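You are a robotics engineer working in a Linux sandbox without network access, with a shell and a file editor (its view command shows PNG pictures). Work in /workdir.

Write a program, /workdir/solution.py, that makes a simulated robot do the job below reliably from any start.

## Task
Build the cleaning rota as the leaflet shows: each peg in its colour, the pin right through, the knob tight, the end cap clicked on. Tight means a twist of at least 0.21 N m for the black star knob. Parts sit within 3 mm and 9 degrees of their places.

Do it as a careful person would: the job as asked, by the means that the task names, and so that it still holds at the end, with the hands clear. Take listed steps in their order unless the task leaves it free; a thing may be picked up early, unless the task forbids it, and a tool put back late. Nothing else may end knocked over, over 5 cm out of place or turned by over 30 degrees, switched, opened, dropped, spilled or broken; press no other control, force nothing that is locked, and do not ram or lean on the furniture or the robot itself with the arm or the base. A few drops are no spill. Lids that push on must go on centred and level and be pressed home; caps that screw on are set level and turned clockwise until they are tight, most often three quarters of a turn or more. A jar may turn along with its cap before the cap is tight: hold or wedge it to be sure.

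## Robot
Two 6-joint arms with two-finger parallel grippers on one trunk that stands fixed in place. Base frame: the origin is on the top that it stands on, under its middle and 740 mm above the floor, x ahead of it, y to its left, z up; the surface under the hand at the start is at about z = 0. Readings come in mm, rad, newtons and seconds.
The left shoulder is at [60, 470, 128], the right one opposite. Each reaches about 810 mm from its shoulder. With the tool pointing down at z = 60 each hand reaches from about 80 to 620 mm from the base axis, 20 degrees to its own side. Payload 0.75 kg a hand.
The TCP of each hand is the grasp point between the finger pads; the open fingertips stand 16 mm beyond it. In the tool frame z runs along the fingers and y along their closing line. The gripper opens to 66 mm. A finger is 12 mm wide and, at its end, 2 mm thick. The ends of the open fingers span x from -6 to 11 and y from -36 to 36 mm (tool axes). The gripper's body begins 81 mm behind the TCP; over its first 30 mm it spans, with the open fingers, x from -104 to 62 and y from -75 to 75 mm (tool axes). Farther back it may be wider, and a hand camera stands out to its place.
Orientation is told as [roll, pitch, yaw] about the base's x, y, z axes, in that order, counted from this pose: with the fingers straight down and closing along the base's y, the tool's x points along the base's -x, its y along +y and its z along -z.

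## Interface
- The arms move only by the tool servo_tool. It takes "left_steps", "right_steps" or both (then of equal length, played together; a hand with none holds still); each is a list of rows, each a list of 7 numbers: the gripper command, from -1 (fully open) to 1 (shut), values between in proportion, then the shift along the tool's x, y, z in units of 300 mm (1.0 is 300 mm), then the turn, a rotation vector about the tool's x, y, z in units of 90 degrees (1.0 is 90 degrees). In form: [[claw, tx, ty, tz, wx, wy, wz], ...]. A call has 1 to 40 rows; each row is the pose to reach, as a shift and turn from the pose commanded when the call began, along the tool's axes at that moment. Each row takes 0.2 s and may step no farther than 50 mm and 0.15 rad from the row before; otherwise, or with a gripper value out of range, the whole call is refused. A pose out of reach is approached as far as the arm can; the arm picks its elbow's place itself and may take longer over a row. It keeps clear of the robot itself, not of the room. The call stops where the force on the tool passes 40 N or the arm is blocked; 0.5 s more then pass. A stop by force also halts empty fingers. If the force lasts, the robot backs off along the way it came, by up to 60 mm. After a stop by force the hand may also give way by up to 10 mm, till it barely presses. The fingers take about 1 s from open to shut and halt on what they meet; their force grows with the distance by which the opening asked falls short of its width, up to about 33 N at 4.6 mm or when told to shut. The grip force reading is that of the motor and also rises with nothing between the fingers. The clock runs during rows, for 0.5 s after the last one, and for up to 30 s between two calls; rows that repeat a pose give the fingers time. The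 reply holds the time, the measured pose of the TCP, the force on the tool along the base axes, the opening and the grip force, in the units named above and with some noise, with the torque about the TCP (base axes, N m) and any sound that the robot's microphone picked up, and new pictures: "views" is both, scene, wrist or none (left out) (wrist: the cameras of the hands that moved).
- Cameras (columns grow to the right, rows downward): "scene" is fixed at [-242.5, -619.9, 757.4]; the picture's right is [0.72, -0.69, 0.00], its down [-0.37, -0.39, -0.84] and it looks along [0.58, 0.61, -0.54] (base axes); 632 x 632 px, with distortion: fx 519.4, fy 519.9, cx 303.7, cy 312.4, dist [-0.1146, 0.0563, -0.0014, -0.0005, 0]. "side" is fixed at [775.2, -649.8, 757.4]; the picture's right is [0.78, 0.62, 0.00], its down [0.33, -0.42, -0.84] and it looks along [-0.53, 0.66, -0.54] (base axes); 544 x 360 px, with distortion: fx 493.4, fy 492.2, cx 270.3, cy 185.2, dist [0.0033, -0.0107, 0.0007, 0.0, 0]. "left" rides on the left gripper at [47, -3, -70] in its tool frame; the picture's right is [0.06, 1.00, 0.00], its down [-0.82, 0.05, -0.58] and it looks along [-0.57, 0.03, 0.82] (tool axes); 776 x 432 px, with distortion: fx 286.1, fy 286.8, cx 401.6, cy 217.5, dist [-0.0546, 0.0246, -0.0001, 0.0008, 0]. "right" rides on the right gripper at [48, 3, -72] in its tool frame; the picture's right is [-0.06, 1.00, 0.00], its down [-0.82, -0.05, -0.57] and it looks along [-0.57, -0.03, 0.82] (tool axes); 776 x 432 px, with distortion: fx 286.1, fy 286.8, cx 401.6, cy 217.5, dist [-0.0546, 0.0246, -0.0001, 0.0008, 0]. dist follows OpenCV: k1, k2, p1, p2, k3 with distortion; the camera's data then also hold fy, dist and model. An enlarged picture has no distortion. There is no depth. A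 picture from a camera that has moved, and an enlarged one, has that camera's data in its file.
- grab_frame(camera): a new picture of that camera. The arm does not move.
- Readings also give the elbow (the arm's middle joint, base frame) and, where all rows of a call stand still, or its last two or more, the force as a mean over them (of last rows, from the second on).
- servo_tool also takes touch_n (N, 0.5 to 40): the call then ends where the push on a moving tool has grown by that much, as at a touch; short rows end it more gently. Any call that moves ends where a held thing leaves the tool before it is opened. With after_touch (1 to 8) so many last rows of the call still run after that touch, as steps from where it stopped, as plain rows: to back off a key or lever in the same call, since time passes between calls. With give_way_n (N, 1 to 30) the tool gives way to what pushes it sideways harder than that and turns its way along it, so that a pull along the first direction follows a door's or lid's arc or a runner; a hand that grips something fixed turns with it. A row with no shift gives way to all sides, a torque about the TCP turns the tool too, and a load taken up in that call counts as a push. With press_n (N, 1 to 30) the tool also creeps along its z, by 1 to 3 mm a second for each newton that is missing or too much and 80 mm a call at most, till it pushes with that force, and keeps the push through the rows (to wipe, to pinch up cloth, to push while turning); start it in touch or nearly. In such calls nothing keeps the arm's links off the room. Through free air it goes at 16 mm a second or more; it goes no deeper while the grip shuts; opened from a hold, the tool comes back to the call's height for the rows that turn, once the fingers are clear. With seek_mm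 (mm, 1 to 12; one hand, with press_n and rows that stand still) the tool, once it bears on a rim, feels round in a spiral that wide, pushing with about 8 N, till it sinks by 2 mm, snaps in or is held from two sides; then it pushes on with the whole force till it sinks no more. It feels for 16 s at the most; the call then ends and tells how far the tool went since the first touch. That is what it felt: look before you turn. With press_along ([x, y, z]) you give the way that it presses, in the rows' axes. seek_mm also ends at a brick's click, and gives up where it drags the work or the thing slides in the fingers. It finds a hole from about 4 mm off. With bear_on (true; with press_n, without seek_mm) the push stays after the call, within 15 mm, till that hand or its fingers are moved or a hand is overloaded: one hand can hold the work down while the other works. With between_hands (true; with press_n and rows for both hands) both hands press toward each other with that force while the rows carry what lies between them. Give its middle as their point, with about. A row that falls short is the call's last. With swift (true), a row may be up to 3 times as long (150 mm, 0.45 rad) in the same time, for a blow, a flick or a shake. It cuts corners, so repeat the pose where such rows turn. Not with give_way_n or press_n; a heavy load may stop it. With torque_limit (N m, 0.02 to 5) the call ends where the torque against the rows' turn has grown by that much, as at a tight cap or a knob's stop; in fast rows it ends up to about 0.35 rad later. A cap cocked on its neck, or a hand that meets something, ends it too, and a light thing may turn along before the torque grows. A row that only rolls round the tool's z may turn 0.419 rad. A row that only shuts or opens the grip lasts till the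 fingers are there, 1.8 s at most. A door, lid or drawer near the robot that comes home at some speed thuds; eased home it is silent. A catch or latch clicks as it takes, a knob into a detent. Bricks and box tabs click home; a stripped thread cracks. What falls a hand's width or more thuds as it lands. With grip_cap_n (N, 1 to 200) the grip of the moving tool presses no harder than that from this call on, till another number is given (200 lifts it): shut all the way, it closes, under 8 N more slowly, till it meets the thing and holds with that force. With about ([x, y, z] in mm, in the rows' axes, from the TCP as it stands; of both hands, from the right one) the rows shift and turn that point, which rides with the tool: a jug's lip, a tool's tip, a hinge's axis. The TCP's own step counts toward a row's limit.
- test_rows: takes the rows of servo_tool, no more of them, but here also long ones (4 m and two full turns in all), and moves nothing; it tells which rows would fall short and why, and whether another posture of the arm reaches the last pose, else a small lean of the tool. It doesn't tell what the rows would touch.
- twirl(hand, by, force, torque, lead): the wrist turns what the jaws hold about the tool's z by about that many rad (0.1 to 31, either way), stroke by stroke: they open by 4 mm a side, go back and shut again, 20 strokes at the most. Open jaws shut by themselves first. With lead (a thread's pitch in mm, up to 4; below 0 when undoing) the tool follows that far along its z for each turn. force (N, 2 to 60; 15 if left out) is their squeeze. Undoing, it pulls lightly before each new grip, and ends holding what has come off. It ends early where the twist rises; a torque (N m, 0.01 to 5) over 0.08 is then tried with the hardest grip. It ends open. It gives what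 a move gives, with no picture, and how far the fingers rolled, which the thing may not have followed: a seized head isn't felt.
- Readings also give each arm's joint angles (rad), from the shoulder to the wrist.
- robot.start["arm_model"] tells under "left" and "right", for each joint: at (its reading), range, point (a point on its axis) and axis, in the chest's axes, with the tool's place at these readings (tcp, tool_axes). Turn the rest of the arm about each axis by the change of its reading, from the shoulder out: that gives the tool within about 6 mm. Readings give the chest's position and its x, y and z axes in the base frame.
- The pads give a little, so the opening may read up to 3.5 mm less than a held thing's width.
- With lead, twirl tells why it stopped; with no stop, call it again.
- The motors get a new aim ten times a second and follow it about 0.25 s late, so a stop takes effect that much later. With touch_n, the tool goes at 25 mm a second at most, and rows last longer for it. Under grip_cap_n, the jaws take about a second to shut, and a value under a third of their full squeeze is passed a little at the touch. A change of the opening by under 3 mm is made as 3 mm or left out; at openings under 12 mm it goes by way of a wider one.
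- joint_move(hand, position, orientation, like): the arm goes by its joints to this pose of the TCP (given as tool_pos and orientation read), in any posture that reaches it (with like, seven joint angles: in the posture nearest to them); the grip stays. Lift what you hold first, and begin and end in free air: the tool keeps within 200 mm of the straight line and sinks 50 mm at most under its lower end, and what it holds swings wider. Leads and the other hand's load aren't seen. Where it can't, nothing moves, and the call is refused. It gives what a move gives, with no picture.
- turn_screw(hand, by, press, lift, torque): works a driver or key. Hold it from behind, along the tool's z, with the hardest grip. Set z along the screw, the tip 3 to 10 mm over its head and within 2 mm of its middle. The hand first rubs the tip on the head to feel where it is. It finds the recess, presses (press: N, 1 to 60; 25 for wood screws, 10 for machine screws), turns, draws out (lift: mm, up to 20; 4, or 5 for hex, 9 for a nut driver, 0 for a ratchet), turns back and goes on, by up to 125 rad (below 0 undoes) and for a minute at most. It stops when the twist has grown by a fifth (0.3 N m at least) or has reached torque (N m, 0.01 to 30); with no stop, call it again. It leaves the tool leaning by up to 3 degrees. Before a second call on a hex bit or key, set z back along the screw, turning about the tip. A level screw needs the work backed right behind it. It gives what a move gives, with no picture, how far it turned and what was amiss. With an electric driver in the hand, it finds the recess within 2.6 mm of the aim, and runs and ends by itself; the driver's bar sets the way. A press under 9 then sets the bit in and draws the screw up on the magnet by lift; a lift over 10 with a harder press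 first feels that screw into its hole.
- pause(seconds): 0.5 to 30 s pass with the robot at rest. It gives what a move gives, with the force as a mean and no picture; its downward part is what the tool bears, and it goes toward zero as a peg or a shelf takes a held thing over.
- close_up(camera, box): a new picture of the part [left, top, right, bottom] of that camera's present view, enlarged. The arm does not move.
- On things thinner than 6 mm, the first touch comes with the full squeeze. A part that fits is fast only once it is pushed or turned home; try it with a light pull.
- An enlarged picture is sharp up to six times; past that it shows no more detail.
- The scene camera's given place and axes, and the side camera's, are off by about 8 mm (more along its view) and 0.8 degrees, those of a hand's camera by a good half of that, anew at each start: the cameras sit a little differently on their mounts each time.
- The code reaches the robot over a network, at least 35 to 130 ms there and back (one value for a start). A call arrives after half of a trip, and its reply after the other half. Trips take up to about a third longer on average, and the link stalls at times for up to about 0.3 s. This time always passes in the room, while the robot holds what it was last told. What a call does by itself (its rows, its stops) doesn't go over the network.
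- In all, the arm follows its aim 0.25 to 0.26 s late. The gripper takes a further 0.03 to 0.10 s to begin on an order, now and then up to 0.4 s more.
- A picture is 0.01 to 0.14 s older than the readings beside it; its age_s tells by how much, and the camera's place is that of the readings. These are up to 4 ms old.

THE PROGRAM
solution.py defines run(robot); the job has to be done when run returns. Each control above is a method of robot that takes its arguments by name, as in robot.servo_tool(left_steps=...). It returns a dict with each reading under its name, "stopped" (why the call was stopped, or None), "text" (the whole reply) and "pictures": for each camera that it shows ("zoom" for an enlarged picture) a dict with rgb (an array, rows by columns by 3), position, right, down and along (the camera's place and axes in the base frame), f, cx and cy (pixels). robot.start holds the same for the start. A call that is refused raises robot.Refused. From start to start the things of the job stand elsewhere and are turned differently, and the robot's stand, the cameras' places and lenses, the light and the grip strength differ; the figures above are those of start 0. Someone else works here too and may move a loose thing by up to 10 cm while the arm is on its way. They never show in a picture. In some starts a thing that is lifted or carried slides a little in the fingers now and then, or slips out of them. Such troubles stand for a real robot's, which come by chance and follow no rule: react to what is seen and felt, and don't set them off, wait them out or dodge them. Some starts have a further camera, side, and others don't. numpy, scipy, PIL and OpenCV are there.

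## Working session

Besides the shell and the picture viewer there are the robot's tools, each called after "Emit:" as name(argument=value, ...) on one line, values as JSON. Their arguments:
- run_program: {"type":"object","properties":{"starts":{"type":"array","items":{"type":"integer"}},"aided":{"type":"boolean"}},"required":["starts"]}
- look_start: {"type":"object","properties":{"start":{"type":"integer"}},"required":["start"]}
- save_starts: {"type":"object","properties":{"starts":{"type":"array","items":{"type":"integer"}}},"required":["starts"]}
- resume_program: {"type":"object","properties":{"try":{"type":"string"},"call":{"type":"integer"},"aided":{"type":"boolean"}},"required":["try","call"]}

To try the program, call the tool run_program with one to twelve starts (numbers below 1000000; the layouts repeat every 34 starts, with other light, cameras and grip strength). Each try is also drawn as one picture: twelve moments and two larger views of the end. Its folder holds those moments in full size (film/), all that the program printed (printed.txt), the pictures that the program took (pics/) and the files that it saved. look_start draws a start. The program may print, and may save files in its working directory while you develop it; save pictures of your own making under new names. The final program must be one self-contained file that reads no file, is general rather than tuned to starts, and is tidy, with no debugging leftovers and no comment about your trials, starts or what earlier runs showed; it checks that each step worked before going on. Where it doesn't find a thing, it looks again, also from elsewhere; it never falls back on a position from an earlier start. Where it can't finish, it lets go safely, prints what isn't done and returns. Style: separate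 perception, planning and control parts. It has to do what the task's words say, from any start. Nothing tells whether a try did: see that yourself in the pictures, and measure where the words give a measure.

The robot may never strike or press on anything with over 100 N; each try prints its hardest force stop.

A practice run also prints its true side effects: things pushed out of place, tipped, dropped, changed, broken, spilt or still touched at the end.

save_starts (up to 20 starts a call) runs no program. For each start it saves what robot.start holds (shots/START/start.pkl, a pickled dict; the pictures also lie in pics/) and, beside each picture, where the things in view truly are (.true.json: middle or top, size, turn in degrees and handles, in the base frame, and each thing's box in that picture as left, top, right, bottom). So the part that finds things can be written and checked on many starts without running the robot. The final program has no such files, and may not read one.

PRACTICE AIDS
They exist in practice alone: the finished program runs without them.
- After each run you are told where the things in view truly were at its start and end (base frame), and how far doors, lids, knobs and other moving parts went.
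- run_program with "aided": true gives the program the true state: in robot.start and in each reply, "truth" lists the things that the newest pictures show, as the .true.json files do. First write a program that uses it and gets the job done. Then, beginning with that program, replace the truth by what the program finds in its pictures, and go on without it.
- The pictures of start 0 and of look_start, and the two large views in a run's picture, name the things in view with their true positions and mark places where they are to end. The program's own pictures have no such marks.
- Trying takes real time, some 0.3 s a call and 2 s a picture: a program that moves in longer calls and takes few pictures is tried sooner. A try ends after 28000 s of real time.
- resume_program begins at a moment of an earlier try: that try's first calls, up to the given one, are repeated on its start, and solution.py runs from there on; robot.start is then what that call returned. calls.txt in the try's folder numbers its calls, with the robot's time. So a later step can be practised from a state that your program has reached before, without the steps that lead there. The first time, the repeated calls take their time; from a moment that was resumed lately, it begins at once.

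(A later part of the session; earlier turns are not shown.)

View /tmp/a.png

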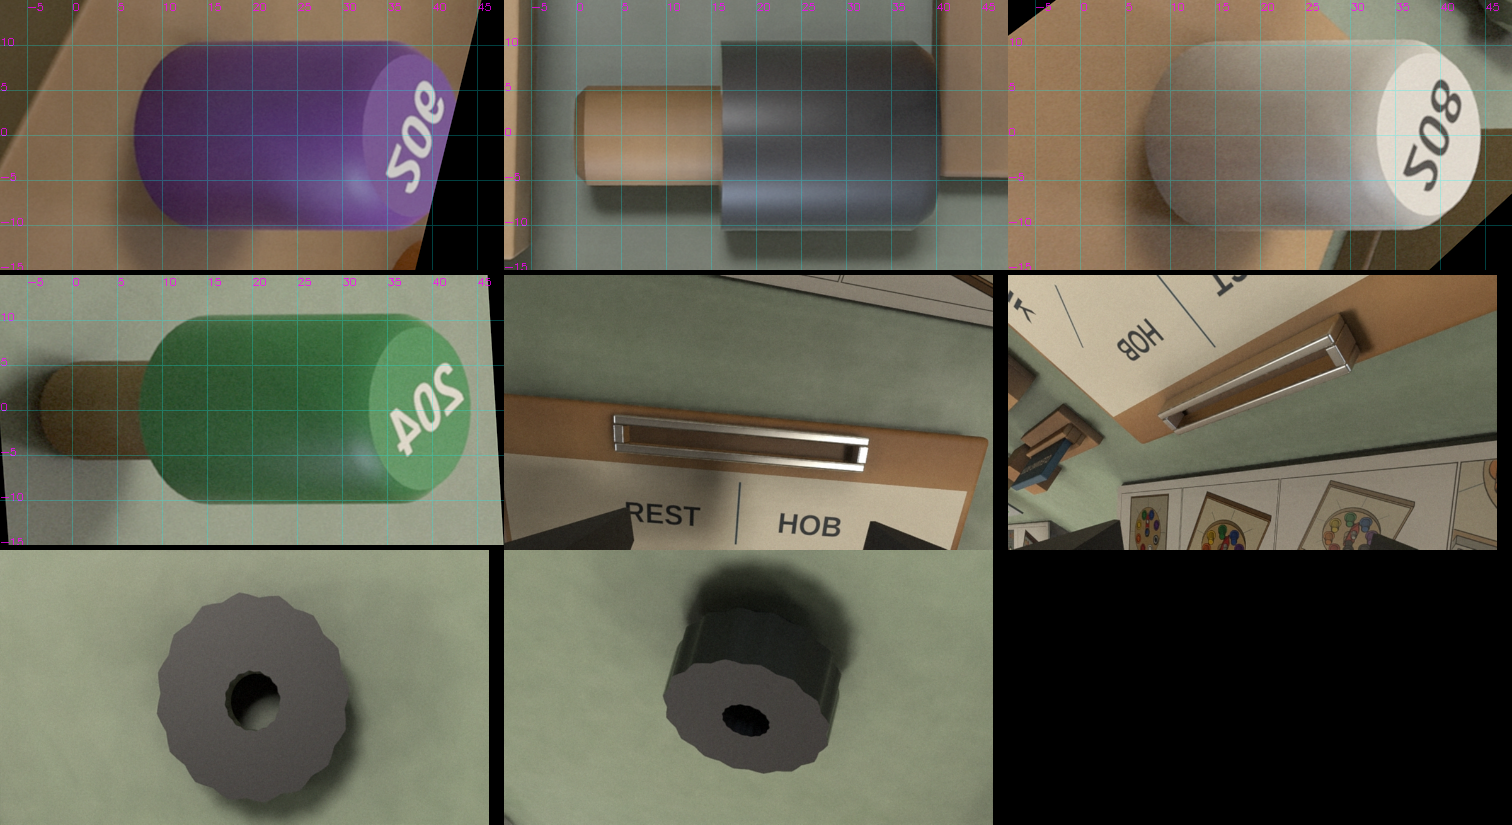

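```bash
cd /workdir && wc -l src/*.py dev/*.py && cat dev/build.sh
```

```text
    12 src/00_head.py
   158 src/10_geometry.py
   167 src/20_parts.py
    42 src/25_kit.py
   176 src/30_views.py
    58 src/35_colour.py
   105 src/40_fit.py
    80 src/45_votes.py
   119 src/50_scene.py
   184 src/60_plan.py
   112 src/70_arm.py
   159 src/80_build.py
    66 dev/ba0.py
    26 dev/common.py
    26 dev/cover.py
    31 dev/exp1.py
    70 dev/exp2.py
    22 dev/exp3.py
    32 dev/explib.py
    45 dev/fit0.py
    30 dev/fit1.py
    28 dev/fit2.py
    32 dev/fit3.py
     6 dev/fits.py
    30 dev/fr.py
    16 dev/fr2.py
    37 dev/fr3.py
    23 dev/lib.py
    24 dev/logwrap.py
    61 dev/meas.py
     1 dev/res.py
     6 dev/resume.py
   239 dev/sol_survey.py
     3 dev/special.py
    18 dev/t1.py
    15 dev/t10.py
    20 dev/t11.py
     9 dev/t12.py
    13 dev/t13.py
    35 dev/t14.py
    15 dev/t15.py
    26 dev/t16.py
    21 dev/t2.py
    14 dev/t20.py
    12 dev/t21.py
    23 dev/t22.py
    25 dev/t23.py
    13 dev/t24.py
     6 dev/t3.py
    14 dev/t4.py
    29 dev/t5.py
    15 dev/t6.py
    11 dev/t7.py
    11 dev/t8.py
    17 dev/t9.py
     7 dev/tr.py
    73 dev/trace.py
  2668 total
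#!/bin/bash
# usage: build.sh [extra files...]  (no extra: final)
cd /workdir; cat src/*.py "$@" > solution.py; python3 -m py_compile solution.py && wc -l solution.py
```

```bash
cd /workdir && cat src/00_head.py src/10_geometry.py src/20_parts.py src/25_kit.py
```

```text
"""Builds the cleaning rota as its leaflet shows."""

import dataclasses
import functools
import itertools

import cv2
import numpy as np
from scipy import ndimage
from scipy.spatial import ConvexHull, cKDTree
from scipy.spatial.transform import Rotation

# ======================================================================================
# Geometry and kinematics (lengths in mm, angles in rad, poses as 4 x 4 matrices)
# ======================================================================================

UP = np.array([0.0, 0.0, 1.0])
TOOL_DOWN = np.diag([-1.0, 1.0, -1.0])


def unit(v):
    v = np.asarray(v, float)
    return v / np.maximum(length(v)[..., None], 1e-12)


def length(v):
    return np.sqrt(np.einsum("...i,...i", v, v))


def wrap(angle):
    return (angle + np.pi) % (2 * np.pi) - np.pi


def heading(v):
    return np.arctan2(v[..., 1], v[..., 0])


def rot(axis, angle):
    """Rotation matrices about a coordinate axis (0, 1 or 2)."""
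    angle = np.asarray(angle, float)
    i, j = (axis + 1) % 3, (axis + 2) % 3
    m = np.zeros(angle.shape + (3, 3))
    m[..., axis, axis] = 1
    m[..., i, i] = m[..., j, j] = np.cos(angle)
    m[..., j, i] = np.sin(angle)
    m[..., i, j] = -m[..., j, i]
    return m


def rot_of(vector):
    return cv2.Rodrigues(np.asarray(vector, float))[0]


def vector_of(rotation):
    return Rotation.from_matrix(rotation).as_rotvec()


def rot_between(a, b):
    """The smallest rotation that takes direction a to direction b."""
    axis = np.cross(a, b)
    return rot_of(unit(axis) * np.arctan2(length(axis), np.dot(a, b)))


def pose(position=(0, 0, 0), rotation=np.eye(3)):
    position, rotation = np.asarray(position, float), np.asarray(rotation, float)
    m = np.zeros(np.broadcast_shapes(position.shape[:-1], rotation.shape[:-2]) + (4, 4))
    m[..., :3, :3], m[..., :3, 3], m[..., 3, 3] = rotation, position, 1
    return m


def inverse(p):
    back = np.swapaxes(p[..., :3, :3], -1, -2)
    return pose(-(back @ p[..., :3, 3:])[..., 0], back)


def apply(p, points):
    return np.asarray(points, float) @ p[:3, :3].T + p[:3, 3]


def shifted(p, shift):
    return pose(p[..., :3, 3] + shift, p[..., :3, :3])


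def turned(p, rotation, about):
    """Pose p after a rotation about a point, both given in p's parent frame."""
    return pose(about - rotation @ about, rotation) @ p


def blend(a, b, share):
    turn = vector_of(b[:3, :3] @ a[:3, :3].T)
    return pose(a[:3, 3] + share * (b[:3, 3] - a[:3, 3]), rot_of(share * turn) @ a[:3, :3])


class Chain:
    """Closed-form kinematics of one arm: waist, shoulder, elbow and a spherical wrist."""

    JOINTS = [0, 1, 3, 4, 5, 6]

    def __init__(self, model, chest):
        at, limits, point, axis = (np.array(model[key])[self.JOINTS]
                                   for key in ("at", "range", "point", "axis"))
        upper, fore, hand = point[2] - point[1], point[4] - point[2], model["tcp"] - point[4]
        self.sign = np.sign([axis[0, 2], 1, 1, axis[3] @ fore, 1, axis[5] @ hand])
        self.low, self.high = np.sort(limits * self.sign[:, None]).T
        self.shoulder = point[1] + np.round(chest)
        self.upper, self.fore, self.hand = length(upper), length(fore), length(hand)
        self.bend = np.arctan2(upper @ np.cross(axis[1], UP), upper[2]) - at[1]

    def skeleton(self, q):
        """Elbow, wrist, the six joint axes and the tool's pose."""
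        q = np.moveaxis(np.asarray(q, float), -1, 0)
        waist = rot(2, q[0])
        elbow = self.shoulder + self.upper * (waist @ rot(1, q[1] + self.bend))[..., 2]
        fore = waist @ rot(1, q[1] + q[2] - np.pi / 2) @ rot(0, q[3])
        wrist = elbow + self.fore * fore[..., 0]
        tool = fore @ rot(1, q[4] + np.pi / 2) @ rot(2, q[5])
        axes = np.stack([waist[..., 2], waist[..., 1], waist[..., 1],
                         fore[..., 0], fore[..., 1], tool[..., 2]], -2)
        return elbow, wrist, axes, pose(wrist + self.hand * tool[..., 2], tool)

    def forward(self, q):
        return self.skeleton(q)[3]

    def stretch(self, q):
        """The distance from shoulder to wrist, as a share of the greatest."""
        return abs(self.upper + self.fore * np.exp(1j * (q[..., 2] - self.bend))) / (self.upper + self.fore)

    def jacobian(self, q, point=(0, 0, 0)):
        """Shift of a point of the tool (rows 0-2) and turn of the tool (rows 3-5) per joint."""
        elbow, wrist, axes, tool = self.skeleton(q)
        pivots = np.array([self.shoulder, self.shoulder, elbow, wrist, wrist, wrist])
        return np.vstack([np.cross(axes, apply(tool, point) - pivots).T, axes.T])

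    def load(self, q):
        """Rough torque of the arm's own weight about each joint, in N m."""
        elbow, wrist, axes, tool = self.skeleton(q)
        hand = wrist + 100 * tool[..., :3, 2] - 15 * tool[..., :3, 0]
        at_wrist = 0.96 * (hand - wrist)
        at_elbow = at_wrist + 1.42 * (wrist - elbow)
        at_shoulder = at_elbow + 2.25 * (elbow - self.shoulder)
        moments = np.stack([at_shoulder] * 2 + [at_elbow] + [at_wrist] * 3, -2)
        return 9.81e-3 * (np.cross(moments, -UP) * axes).sum(-1)

    def solve(self, tool):
        """Joint angles with the elbow up and the wrist bent forward; NaN where out of reach."""
        reach = tool[..., :3, 3] - self.hand * tool[..., :3, 2] - self.shoulder
        far = length(reach)
        with np.errstate(invalid="ignore"):
            lift = np.arccos((self.upper ** 2 + far ** 2 - self.fore ** 2) / (2 * self.upper * far))
            drop = np.arccos((self.fore ** 2 + far ** 2 - self.upper ** 2) / (2 * self.fore * far))
        waist, slope = heading(reach), np.arccos(reach[..., 2] / far)
        fore = rot(2, waist) @ rot(1, slope + drop - np.pi / 2)
        m = np.swapaxes(fore, -1, -2) @ tool[..., :3, :3]
        shoulder = slope - lift - self.bend
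        return np.stack([waist, shoulder, slope + drop - shoulder,
                         np.arctan2(m[..., 1, 2], -m[..., 2, 2]),
                         np.arccos(np.clip(m[..., 0, 2], -1, 1)),
                         np.arctan2(m[..., 0, 1], -m[..., 0, 0])], -1)

    def read(self, angles, position, orientation):
        """Joint angles, sharpened with the tool's pose, which is reported more finely."""
        q = np.array(angles)[self.JOINTS] * self.sign
        tool = self.forward(q)
        rotation = Rotation.from_euler("xyz", orientation).as_matrix() @ TOOL_DOWN
        miss = np.r_[position - tool[:3, 3], vector_of(rotation @ tool[:3, :3].T), np.zeros(6)]
        noise = np.repeat([0.12, 7e-4, 6e-4, 6e-4], 3)
        rows = np.vstack([self.jacobian(q), np.eye(6)]) / noise[:, None]
        return q + np.linalg.lstsq(rows, miss / noise, rcond=None)[0]



# ======================================================================================
# The kit: shapes in their built attitude, with the origin at the foot of the axis
# ======================================================================================

class Solid:
    """A convex piece of a shape. Only painted pieces are looked for in pictures."""

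    def __init__(self, corners, paint=None):
        self.hull, self.paint = ConvexHull(corners), paint
        self.corners = self.hull.points[self.hull.vertices]
        self.planes = np.unique(self.hull.equations.round(5), axis=0).T.astype(np.float32)

    def beyond(self, points):
        return points @ self.planes[:3] + self.planes[3]

    def hides(self, eye, points, margin):
        """Whether the piece, grown by the margin, lies between the eye and each point."""
        here, there = self.beyond(points) - margin, self.beyond(eye) - margin
        crossing = here / (here - there + 1e-9)
        return (np.where(here >= there, crossing, 0).max(1, initial=0)
                < np.where(here < there, crossing, 1).min(1, initial=1))

    def skin(self, spacing):
        """Points all over the surface."""
        points = []
        for face in self.hull.points[self.hull.simplices]:
            a, b, c = np.roll(face, 1 - length(face - np.roll(face, -1, 0)).argmin(), 0)
            side = np.linspace(b, c, int(2 * length(c - b) / spacing) + 2)
            points.append(np.linspace(side, a, int(2 * length(side - a).max() / spacing) + 2).reshape(-1, 3))
        points = np.vstack([self.corners] + points)
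        return points[np.unique(points // spacing, axis=0, return_index=True)[1]]


class Shape:
    """Convex pieces, and marks on them: anticlockwise loops, each with the paint inside it."""

    def __init__(self, solids, marks=(), spacing=3.0):
        self.solids, self.marks, self.spacing = solids, list(marks), spacing
        self.corners = np.vstack([solid.corners for solid in solids])
        self.middle = (self.corners.min(0) + self.corners.max(0)) / 2
        self.radius = length(self.corners - self.middle).max()
        self.height = self.corners[:, 2].max()

    def skin(self):
        return np.vstack([solid.skin(self.spacing) for solid in self.solids])

    def rims(self, place, project, spacing):
        """Points, directions and paints along the marks and round the painted pieces as seen."""
        loops = [(apply(place, loop), paint) for loop, paint in self.marks]
        for solid in self.solids:
            if solid.paint:
                corners = apply(place, solid.corners)
                rim = cv2.convexHull(project(corners).astype(np.float32), None, True, False)
                loops.append((corners[rim[:, 0]], solid.paint))
        found = []
        for loop, paint in loops:
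            sides = np.diff(loop, axis=0, append=loop[:1])
            run = np.r_[0, np.cumsum(length(sides))]
            count = int(min(max(run[-1] / spacing, 8), 120))
            share, side = np.modf(np.interp((np.arange(count) + 0.5) / count * run[-1], run, range(len(run))))
            side = side.astype(int)
            found.append((loop[side] + share[:, None] * sides[side], sides[side], [PAINTS.index(paint)] * count))
        return map(np.concatenate, zip(*found))

    def resting(self, tilt):
        """The pose in which the shape rests on level ground, tilted by so many degrees."""
        rotation = rot(0, np.radians(tilt))
        return pose(-(rotation @ self.middle) * [1, 1, 0] - (self.corners @ rotation[2]).min() * UP, rotation)

    def hides(self, place, eye, points, margin):
        """Whether the shape, at this place, lies between the eye and each point."""
        middle = apply(place, self.middle) - eye
        hidden = middle @ middle - (unit(points - eye) @ middle) ** 2 < (self.radius + 2) ** 2
        if hidden.any():
            eye, points = ((spot - place[:3, 3]) @ place[:3, :3] for spot in (eye, points[hidden]))
            hidden[hidden] = np.any([solid.hides(eye, points, margin) for solid in self.solids], 0)
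        return hidden


class Thing:
    def __init__(self, shape, place=np.eye(4)):
        self.shape, self.place = shape, place

    @property
    def middle(self):
        return apply(self.place, self.shape.middle)


def clearance(things, points, limit=60.0):
    """How far each point stays from the nearest of the things, up to a limit; negative inside."""
    flat = points.reshape(-1, 3)
    gaps, low, high = np.full(len(flat), limit), flat.min(0, initial=1e9), flat.max(0, initial=-1e9)
    for thing in things:
        corners = apply(thing.place, thing.shape.corners)
        first, last = corners.min(0) - limit, corners.max(0) + limit
        if (first < high).all() and (last > low).all():
            near = np.flatnonzero(flat[:, 2] < last[2])
            for axis in (1, 0):
                near = near[abs(flat[near, axis] - (first + last)[axis] / 2) < (last - first)[axis] / 2]
            local = apply(inverse(thing.place), flat[near]).astype(np.float32)
            gaps[near] = np.min([gaps[near]] + [solid.beyond(local).max(1) for solid in thing.shape.solids], 0)
    return gaps.reshape(points.shape[:-1])


def circle(radius, z, at=(0, 0)):
    angles = np.linspace(0, 2 * np.pi, 8 * int(2.5 + radius / 8), endpoint=False)
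    return rot(2, angles) @ [radius, 0, 0] + [at[0], at[1], z]


def oblong(x0, x1, y0, y1, z):
    return np.array([[x0, y0, z], [x1, y0, z], [x1, y1, z], [x0, y1, z]], float)


def lathed(profile, paint=None, at=(0, 0)):
    return Solid(np.vstack([circle(radius, z, at) for radius, z in profile]), paint)


def prism(foot, height, paint=None):
    return Solid(np.vstack([foot, foot + height * UP]), paint)


COLOURS = ["red", "orange", "yellow", "green", "blue", "purple", "black", "white"]
BOARD_TOP, DISC_TOP, POST_TOP, RACK_TOP, BLOCK_TOP = 18.0, 12.0, 110.0, 21.0, 30.0
LOCK = np.array([0.0, -33.0, 0.0])
SLOT = np.array([0.0, 123.0, BOARD_TOP])
SLOT_DEPTH = 10.0
RINGS = rot(2, np.radians(67.5 - 45 * np.arange(8))) @ [58.0, 0.0, 0.0]
RACK_HOLES = np.array([(x, y, 6.0) for x in (-69, -23, 23, 69) for y in (-24, 24)])
ARROW = np.array([[11, 13, 0], [-11, 13, 0], [-11, -40, 0], [0, -62, 0], [11, -40, 0]], float)

BOARD = Shape(
    [prism(oblong(-115, 115, -115, 135, 0), BOARD_TOP), lathed([(4, 18), (4, 108), (3, POST_TOP)]),
     lathed([(8.5, 18), (8.5, 25)], "red", LOCK), prism(oblong(-55, 55, -7.2, 7.2, 0) + SLOT, SLOT_DEPTH)],
    [(oblong(-110, 110, -110, 110, BOARD_TOP), "cream")]
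    + [(oblong(75, 106, -0.6, 0.6, BOARD_TOP) @ turn, "ink") for turn in rot(2, np.arange(8) * np.pi / 4)])
DISC = Shape(
    [lathed([(78, 0), (78, DISC_TOP)], "wood"), lathed([(15, DISC_TOP), (15, 28)])],
    [(circle(16, DISC_TOP, at), paint) for at, paint in zip(RINGS, COLOURS)]
    + [(circle(8, DISC_TOP, LOCK), "red"), (circle(4.8, 28), "ink")])
SPACER = Shape([lathed([(16, 0), (16, 8)])], [(circle(16, 8), "white"), (circle(4.7, 8), "ink")])
POINTER = Shape([prism(ARROW, 8, "red")], [(circle(4.9, 8), None), (circle(4.9, 8, LOCK), None)])
PIN = Shape([lathed([(3, 0), (4, 1.5), (4, 43)], "steel"), lathed([(8, 43), (8, 57.5), (7, 59)], "steel")])
COLLAR = Shape([lathed([(9.5, 0), (9.5, 20)], "black")], [(circle(5.4, 20), "ink")])
KNOB = Shape([lathed([(14.6, 0), (14.6, 15)], "black")], [(circle(4.2, 15), "ink")])
CAP = Shape([lathed([(8, 0), (8, 11.4), (5.6, 15.3)], "blue")], [(circle(4.2, 0)[::-1], "ink")])
PLATE = Shape([prism(oblong(-50, 50, -3, 3, 0), 45, "teal")])
PEGS = {paint: Shape([lathed([(4.5, 0), (5.5, 1.5), (5.5, 15)], "wood"),
                      lathed([(10.5, 15), (10.5, 37.5), (9, 39)], paint)]) for paint in COLOURS}
RACK = Shape([prism(oblong(-90, 90, -45, 45, 0), RACK_TOP, "wood")])
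STAND = Shape([prism(oblong(-58, 58, -18, 18, 0), 8, "wood"), prism(oblong(-58, 58, -7.5, 7.5, 8), 10)])
STAND_WITH_PLATE = Shape(STAND.solids + [prism(oblong(-50, 50, -3, 3, 8), 45, "teal")])
BLOCK = Shape([prism(oblong(-20, 20, -20, 20, 0), BLOCK_TOP, "wood")], [(circle(4.6, BLOCK_TOP), "ink")])

# Sections of a finger, in tool axes: z, lowest and highest x, inner and outer y past half the opening.
FINGER = np.array([[16, -3, 7, 0.5, 2.5], [0, -8, 11.5, 0.5, 8], [-25, -18, 17.5, 2.5, 19],
                   [-36, -23, 20, 3.5, 25], [-45, -28, 28, 4, 29], [-58, -28, 28, 5, 29],
                   [-74, -21, 20, 5, 29]])

PAD = np.array([2.0, 0.0, 11.0])


def finger_pieces(opening):
    sections = np.array([[[(x, side * (y + opening / 2), z) for x in (x0, x1) for y in (y0, y1)]
                          for z, x0, x1, y0, y1 in FINGER] for side in (-1, 1)])
    return np.concatenate([sections[:, 1:], sections[:, :-1]], 2).reshape(-1, 8, 3)

SEATS = {"rack": RACK_HOLES, "stand": [8 * UP], "block": [5.5 * UP]}


@dataclasses.dataclass(eq=False)
class Part(Thing):
    name: str
    shape: Shape
    tilts: tuple = (0,)         # attitudes that it may be found in, in degrees from upright
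    holder: str = None          # the holder that is made for it
    goal: tuple = (0, 0, 0)     # its built place, on the board
    entry: float = 0.0          # how far above that place it begins to engage
    drop: float = 0.0           # how far above that place it is let go
    width: float = 0.0          # between the fingers
    hold: tuple = (0, 0, 0)     # the lowest point that the fingertips reach
    pitch: int = 30             # by how many degrees the fingers may point off its axis
    yaws: tuple = ()            # the closing directions that suit it, unless it is round
    place: np.ndarray = None
    score: float = 0.0

    @property
    def postures(self):
        return [self.shape.resting(tilt) for tilt in self.tilts]


def make_parts():
    """The parts in the leaflet's order."""
    pegs = [Part(paint + " peg", PEGS[paint], (0, 90, 180), "rack", ring + 23 * UP, entry=15, drop=1.5,
                 width=21, hold=21 * UP, pitch=180) for paint, ring in zip(COLOURS, RINGS)]
    return [
        Part("spacer", SPACER, goal=18 * UP, entry=92, drop=14, width=32, hold=1.2 * UP),
        Part("disc", DISC, goal=26 * UP, entry=84, drop=1.5, width=30, hold=14 * UP, pitch=15,
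             yaws=tuple(range(0, 360, 15))),
        Part("pointer", POINTER, goal=54 * UP, entry=56, drop=1, width=22, hold=(0, -16, 1.2), yaws=(90, -90)),
        Part("pin", PIN, (84.5, 180, 38, 60), "block", LOCK + 19 * UP, entry=43, drop=3,
             width=16, hold=44.5 * UP, pitch=135),
        *pegs,
        Part("collar", COLLAR, (0, 90), goal=62 * UP, entry=48, drop=2, width=19, hold=4 * UP, pitch=135),
        Part("knob", KNOB, (0, 90), goal=82 * UP, entry=28, drop=0, width=29.5, hold=2.5 * UP, pitch=60),
        Part("cap", CAP, (0, 90, 180), goal=100 * UP, entry=10, drop=0, width=16, hold=2 * UP, pitch=135),
        Part("plate", PLATE, (0, 90), "stand", SLOT, entry=SLOT_DEPTH, drop=1,
             width=6, hold=27 * UP, pitch=45, yaws=(0, 180))]
```

```bash
cd /workdir && cat src/70_arm.py src/80_build.py dev/trace.py dev/special.py dev/resume.py
```

```text
# ======================================================================================
# Control: one arm
# ======================================================================================

class Setback(Exception):
    """A step did not go as it should."""


class Arm:
    """Drives one arm. Each joint trails its aim by a band of friction; the arm keeps track of
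    where in that band each joint stands (slack) and aims past the goal accordingly."""

    WIDE = 66.0

    def __init__(self, robot, side):
        self.robot, self.side = robot, side
        self.chain = Chain(robot.start["arm_model"][side], robot.start["chest position"])
        self.note(robot.start)
        picture = robot.start["pictures"][side]
        axes = Rotation.from_matrix(np.c_[picture["right"], picture["down"], picture["along"]])
        camera = pose(picture["position"], axes.as_matrix())
        self.hand = HandModel(self.chain, inverse(self.chain.forward(self.angles)) @ camera)
        self.aim, self.slack, self.asked_opening = self.angles, np.zeros(6), self.WIDE
        self.load = None

    def note(self, reply):
        self.reply = reply
        self.opening = reply[self.side + "_width"]
        self.angles = self.chain.read(*(reply[f"{self.side}_{key}"]
                                        for key in ("joint angles", "tool_pos", "orientation")))

    @property
    def tool(self):
        return self.hand.tool(self.angles)

    def band(self, angles):
        by_load = np.array([0, 1.4, 1.3, 0, 1.15, 0]) * abs(self.chain.load(angles))
        return 1e-3 * (np.array([2.2, 2, 1.85, 2.5, 2.9, 2.3]) + by_load)

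    def rows(self, aims):
        steps = inverse(self.chain.forward(self.aim)) @ self.chain.forward(np.array(aims))
        claw = np.full(len(aims), 1 - 2 * min(self.asked_opening / self.WIDE, 1))
        return np.c_[claw, steps[:, :3, 3] / 300, vector_of(steps[:, :3, :3]) / (np.pi / 2)].round(7).tolist()

    def play(self, aims, **options):
        """Sends the arm through these joint aims, one to a row. Returns why it stopped, if it did."""
        if not np.isfinite(aims).all():
            raise Setback("the pose is out of reach")
        for first in range(0, len(aims), 20):
            batch = aims[first:first + 20]
            self.note(self.robot.servo_tool(**{self.side + "_steps": self.rows(batch)}, **options))
            if self.reply["stopped"]:
                TRACE("STOP", self.reply["stopped"])  # DEV
                self.aim, self.slack = self.angles, np.zeros(6)
                return self.reply["stopped"]
            for aim in batch:
                self.aim, self.slack = aim, np.clip(self.slack + (aim - self.aim) / self.band(aim), -1, 1)
        return None

    def look(self):
        self.play([self.aim], views="wrist")
        return View(self.reply["pictures"][self.side], self.hand, self.angles, self.opening)

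    def set_fingers(self, opening):
        self.asked_opening = opening
        self.play([self.aim] * 2)

    def travel(self, route):
        """Follows straight lines between joint waypoints through free air, easing in and out."""
        path = [self.angles]
        for goal in route:
            tools = self.chain.forward(np.linspace(path[-1], goal, 11))
            steps = inverse(tools[:-1]) @ tools[1:]
            count = 10 * max(length(steps[:, :3, 3]).max() / 36, length(vector_of(steps[:, :3, :3])).max() / 0.105)
            path += list(np.linspace(path[-1], goal, int(count) + 2)[1:])
        path = [(2 * path[0] + path[1]) / 3, *path[1:-1], (path[-2] + 3 * path[-1]) / 4, path[-1], path[-1]]
        last, slack, aims = self.angles, self.slack, []
        for angles in path:
            moves = abs(angles - last) > 1e-3
            slack, last = np.where(moves, np.sign(angles - last), slack), np.where(moves, angles, last)
            aims.append(last + slack * self.band(last))
        if stop := self.play(aims):
            raise Setback(stop)
        self.aim = self.angles + self.slack * self.band(self.angles)

    def slide(self, shift, point=PAD, step=12.0, **options):
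        """Moves a point of the tool along a straight line, without a command to turn."""
        count = int(length(shift) / step) + 1
        angles, slack, goals = self.angles, self.slack, [self.chain.forward(self.aim)]
        for _ in range(count):
            band, jacobian = self.band(angles), self.chain.jacobian(angles, point)
            per_mm, order = np.linalg.inv(jacobian)[:, :3], np.zeros(3)
            for _ in range(40):
                pull = slack * band + per_mm @ order
                moved = pull - np.clip(pull, -band, band)
                order += 0.7 * (self.hand.as_read(shift) / count - jacobian[:3] @ moved)
            angles, slack = angles + moved, (pull - moved) / band
            goals.append(shifted(goals[-1], order))
        # The motors ignore a change of aim of about a millimetre, so a small one goes by a detour.
        detour = [shifted(goals[0], -1.4 * unit(order))] if length(order) < 1.4 and count == 1 else []
        return self.play(list(self.chain.solve(np.array(detour + goals[1:] + goals[-1:]))), **options)

    def bring(self, point, target, tolerance):
        """Slides a point of the tool to a target, correcting till it is close enough sideways."""
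        for _ in range(4):
            miss = target - apply(self.tool, point)
            if length(miss[:2]) < tolerance and abs(miss[2]) < 0.7:
                break
            if stop := self.slide(miss * [1, 1, abs(miss[2]) > 0.7 or miss[2] < 0], point):
                raise Setback(stop)
        TRACE("  bring", _, target - apply(self.tool, point))  # DEV

# ======================================================================================
# Control: the job
# ======================================================================================

class Builder:
    def __init__(self, robot):
        self.arms = [Arm(robot, side) for side in STATIONS]
        self.hands = [arm.hand for arm in self.arms]
        self.scene = Scene(make_parts(), [arm.chain.shoulder for arm in self.arms])
        self.part = {part.name: part for part in [self.scene.board, *self.scene.parts]}

    def use(self, arm):
        if arm is not self.arm:
            self.go(PARKED)
            self.arm = arm

    def body(self, *left_out):
        arm = self.arm
        return Body(arm.hand, max(arm.opening, arm.asked_opening), self.scene.obstacles(*left_out), arm.load)

    def go(self, goal):
        angles = goal if goal.ndim == 1 else self.arm.hand.solve(goal)
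        route = self.body().route(self.arm.angles, angles)
        if route is None:
            raise Setback("no free way")
        self.arm.travel(route)

    def survey(self):
        views = []
        for arm in self.arms[::-1]:
            for spec in STATIONS[arm.side]:
                arm.travel([station(arm.chain, *spec)])
                views.append(arm.look())
            arm.hand.table = table_colour([view for view in views if view.hand is arm.hand])
            arm.travel([PARKED])
        calibrate(self.hands, views)
        board = self.scene.board
        self.scene.find([board], Votes(views), 0.3)
        calibrate(self.hands, views, board.place)
        self.scene.take_stock(Votes(views))
        TRACE("found", *["%s %.2f" % (p.name, p.score) for p in self.scene.parts])  # DEV
        plate = self.part["plate"]
        if plate.place[0, 1] < 0:
            plate.place = plate.place @ pose(rotation=rot(2, np.pi))

    def goal(self, part):
        return self.scene.board.place @ pose(part.goal)

    def sight(self, thing, views, spread, least=0.3):
        screens = neighbours(thing.place, self.scene.things(thing))
        if self.arm.load:
            screens.append(Thing(self.arm.load.shape, views[-1].tool @ self.arm.load.place))
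        fit = Fit(thing.shape, thing.place, views, spread, screens=screens).search().refine()
        TRACE("  sight", thing.name, fit, fit.twist * spread)  # DEV
        if fit.score < least:
            raise Setback(f"the {thing.name} is not where it should be")
        thing.place = fit.place

    def take(self, part, grip):
        arm = self.arm
        arm.asked_opening = part.width + FINGER_ROOM
        self.go(shifted(part.place @ grip, 45 * UP))
        self.sight(part, [arm.look()], [2, 2, 0.2, 0, 0, 3 * (bool(part.yaws) or abs(part.place[2, 2]) < 0.9 or part.shape is DISC)], 0.2)
        tool = part.place @ grip
        arm.travel(arm.hand.solve(shifted(tool, np.outer([25, 20], UP))))
        arm.bring(PAD, apply(tool, PAD) + 0.5 * UP, 0.8)
        arm.set_fingers(0)
        held = inverse(arm.tool) @ part.place
        TRACE("  shut", arm.opening, apply(held, apply(grip, PAD)) - PAD)  # DEV
        if not -4 < arm.opening - part.width < 2:
            raise Setback("missed")
        held[1, 3] -= apply(held, apply(grip, PAD))[1]
        arm.load, part.place = Thing(part.shape, held), None
        arm.slide(25 * UP)
        self.check_load(arm.look())  # DEV

    def check_load(self, view):
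        load = self.arm.load
        spread = [1.5, 0.4, 1, 0.7, 2, 0.7]
        fit = Fit(load.shape, view.tool @ load.place, [view], spread, view.tool[:3, :3]).search().refine()
        TRACE("  held", fit, fit.twist * spread, self.arm.opening)  # DEV
        load.place = inverse(view.tool) @ fit.place

    def carry(self, part, place, rise):
        """Brings the load above a place. Returns the place, spun as suits the arm best."""
        arm = self.arm
        places = spins_of(part, place) if part.shape is not DISC else place[None]
        costs = Body(arm.hand, part.width + FINGER_ROOM, self.scene.obstacles()).rate(
            shifted(places, (part.drop + 2) * UP) @ inverse(arm.load.place), rise - part.drop)
        if np.isinf(costs.min()):
            raise Setback("no way to set it down")
        place = places[costs.argmin()]
        self.go(shifted(place, rise * UP) @ inverse(arm.load.place))
        return place

    def release(self, part, place):
        arm = self.arm
        arm.set_fingers(part.width + FINGER_ROOM)
        arm.load, part.place = None, place
        arm.slide(max(45, part.entry - part.drop + 12) * UP, step=20)

    def put_down(self, part, place):
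        arm = self.arm
        place = self.carry(part, place, 15)
        self.check_load(arm.look())
        arm.travel(arm.hand.solve(shifted(place, np.outer([12, 5], UP)) @ inverse(arm.load.place)))
        arm.slide(place[:3, 3] - 0.7 * UP - apply(arm.tool, arm.load.place[:3, 3]), step=3)
        self.release(part, place)
        self.sight(part, [arm.look()], [3, 3, 0.2, 0, 0, 5])

    def insert(self, part):
        arm = self.arm
        place = self.carry(part, self.goal(part), part.entry + 14)
        view = arm.look()
        self.check_load(view)
        host = self.part["disc" if "peg" in part.name or part.name == "pin" else "board"]
        if part.shape is not DISC:
            self.sight(host, [view], [1.5, 1.5, 0.7, 0.1, 0.1, 1], 0.2)
        spot = apply(host.place, np.subtract(part.goal, host.goal))
        TRACE("  aim", spot - place[:3, 3], "tilt", np.degrees(vector_of(place[:3, :3] @ (arm.tool @ arm.load.place)[:3, :3].T)))  # DEV
        place = pose(spot, place[:3, :3])
        arm.travel(arm.hand.solve(shifted(place, np.outer(part.entry + np.array([14, 7]), UP)) @ inverse(arm.load.place)))
        foot = arm.load.place[:3, 3]
        arm.bring(foot, spot + (part.entry + 3) * UP, 0.4)
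        height = part.entry + 3
        for goal in np.linspace(part.entry - 5, part.drop, int((part.entry - part.drop) / 25) + 2):
            before = arm.reply[arm.side + "_ft_force"]  # DEV
            arm.slide(spot + goal * UP - apply(arm.tool, foot), foot, 4 if goal > part.entry - 6 else 8)
            height = (apply(arm.tool, foot) - spot)[2]
            TRACE("  down", goal, apply(arm.tool, foot) - spot, np.array(arm.reply[arm.side + "_ft_force"]))  # DEV
            if height > goal + 2.2:
                break
        self.check_load(arm.look())  # DEV
        SPECIAL(self, part, spot, foot, height)  # DEV
        self.release(part, place)
        self.sight(part, [arm.look()], [0.7, 0.7, 1.5, 1.5, 1.5, 3], 0)

    def install(self, part):
        for _ in range(4):
            transfer = plan_transfer(part, self.goal(part), self.hands, self.scene.obstacles(part))
            if transfer is None:
                raise Setback("no grip")
            self.use(self.arms[self.hands.index(transfer.hand)])
            TRACE(part.name.upper(), self.arm.side, np.degrees(np.arctan2(transfer.grip[2, 0], -transfer.grip[2, 2])), transfer.place is None, STATE(self))  # DEV
            self.take(part, transfer.grip)
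            if transfer.place is None:
                return self.insert(part)
            self.put_down(part, transfer.place)


def run(robot):
    builder = Builder(robot)
    if not RESUME(builder):  # DEV
        builder.survey()
    for part in builder.scene.parts:
        if length(part.place[:3, 3] - builder.goal(part)[:3, 3]) > 20:
            builder.install(part)

import pickle as _pk, time as _tm, traceback as _tb, os as _os, resource as _rs
from PIL import Image as _Im
TAG = ['']
_T = open('trace.txt', 'w'); _N = [0]; _ST = {}; _FITS = []
def _draw(fit, v, size=256):
    m = apply(fit.place, fit.shape.middle); c = v.project(m); r = min(330, max(20, 1.5*fit.shape.radius*v.focal[0]/max(v.depth(m), 30))); k = size/2/r
    c = np.clip(c, [r*.5, r*.5], v.size-r*.5)
    im = cv2.warpAffine(v.rgb, np.array([[k, 0, size/2-k*c[0]], [0, k, size/2-k*c[1]]]), (size, size), flags=cv2.INTER_CUBIC)
    for p in v.project(Outline(fit.shape, fit.place, v, fit.screens).points): cv2.circle(im, tuple(int(a) for a in np.rint((p-c)*k+size/2)), 0 if k < 1.5 else 1, (255, 0, 255), -1)
    return im
def _fmt(a):
    if isinstance(a, Fit):
        _N[0] += 1
        if a.views:
            im = _draw(a, a.views[-1]); cv2.putText(im, '%d %.2f' % (_N[0], a.score), (3, 14), 0, 0.5, (0, 255, 255)); _FITS.append((_N[0], cv2.imencode('.jpg', im)[1], a.guess, a.place, [getattr(v, 'call', 0) for v in a.views]))
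        return '#%d s%.2f v%.2f' % (_N[0], a.score, a.seen)
    if isinstance(a, (float, np.floating)): return '%.1f' % a
    if isinstance(a, np.ndarray): return '['+' '.join('%.1f' % x for x in a.ravel()).replace('-0.0', '0').replace(' 0.0', ' 0')+']'
    return str(a)
def TRACE(*a): _T.write('%d %s\n' % (len(LOG.log)-1, ' '.join(map(_fmt, a)))); _T.flush()
def _plain(th): return [s.corners for s in th.shape.solids], th.place
def STATE(b):
    sc = b.scene
    _ST[round(b.arm.reply['t'], 2)] = _pk.loads(_pk.dumps(dict(call=len(LOG.log)-1, arm=b.arms.index(b.arm),
        arms=[dict(aim=a.aim, slack=a.slack, asked_opening=a.asked_opening) for a in b.arms], hands=[(h.errors, h.table) for h in b.hands],
        parts={p.name: {k: v for k, v in vars(p).items() if k in ('place', 'score', 'built')} for p in sc.parts+sc.holders+[sc.board]},
        fixed=[_plain(t) for t in sc.fixed], clutter=[_plain(t) for t in sc.clutter])))
    _ST['maps'] = sc.bare.astype(np.float16), sc.tidy.astype(np.float16)
    return 't%.0f cpu%.0f' % (b.arm.reply['t'], _tm.process_time())
def RESUME(b):
    if _RES is None: return False
    S, maps = _RES['state'], _RES['maps']; sc = b.scene
    for a, d, (e, t) in zip(b.arms, S['arms'], S['hands']): a.note(LOG.now); vars(a).update(d); a.hand.adjust(e); a.hand.table = t
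    b.arm = b.arms[S['arm']]
    for p in sc.parts+sc.holders+[sc.board]: vars(p).update(S['parts'][p.name])
    sc.fixed, sc.clutter = ([Thing(Shape([Solid(c) for c in cs]), pl) for cs, pl in S[k]] for k in ('fixed', 'clutter'))
    sc.bare, sc.tidy = (m.astype(float) for m in maps)
    return True
_vi = View.__init__
def _vinit(s, *a): _vi(s, *a); s.call = len(LOG.log)-1
View.__init__ = _vinit
class _Log:
    def __init__(s, robot):
        s._r = robot; s.now = s.start = robot.start; s.Refused = robot.Refused
        if _RES: s.start = _RES['start']
        s.log = [('start', {}, s._strip(s.start), '')]
    def _strip(s, r):
        d = {k: v for k, v in r.items() if k != 'pictures'}
        d['pictures'] = {c: {k: v for k, v in p.items() if k != 'rgb'} for c, p in r.get('pictures', {}).items()}
        d['wall'] = _tm.time(); d['cpu'] = _tm.process_time()
        return d
    def __getattr__(s, name):
        f = getattr(s._r, name)
        def g(**kw):
            r = f(**kw); s.log.append((name, kw, s._strip(r), TAG[0]))
            for k in r:
                if 'sound' in k or 'hear' in k: TRACE('SOUND', r[k])
            return r
        return g
_run = run
def run(robot):
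    global LOG, _RES
    _RES = None
    if robot.start['t'] > 1:
        import base64, zlib
        _RES = _pk.loads(zlib.decompress(base64.b64decode(_RESUME)))
    LOG = _Log(robot)
    try: _run(LOG)
    except Exception: print(_tb.format_exc()[-400:]); TRACE('CRASH', _tb.format_exc())
    finally:
        TRACE('END cpu %.0f mem %d' % (_tm.process_time(), _rs.getrusage(0).ru_maxrss/1024))
        _pk.dump(LOG.log, open('log.pkl', 'wb')); _pk.dump(_ST, open('state.pkl', 'wb')); _pk.dump(_FITS, open('fits.pkl', 'wb'))
def SPECIAL(b, part, spot, foot, height):
    arm = b.arm
    if part.name in ('knob', 'cap') or height > part.drop + 3: raise Setback('stop here')
import sys,pickle,zlib,base64
run,call=sys.argv[1],int(sys.argv[2])
S=pickle.load(open(f'/workdir/runs/{run}/state.pkl','rb'));maps=S.pop('maps');L=pickle.load(open(f'/workdir/runs/{run}/log.pkl','rb'))
st=[s for s in S.values() if s['call']==call][0]
open('/workdir/dev/res.py','w').write('_RESUME = %r\n'%base64.b64encode(zlib.compress(pickle.dumps(dict(state=st,maps=maps,start=L[0][2])))))
t=L[call][2]['t'];print([l for l in open(f'/workdir/runs/{run}/calls.txt') if l[0].isdigit() and abs(float(l.split()[1])-t)<.06])
```

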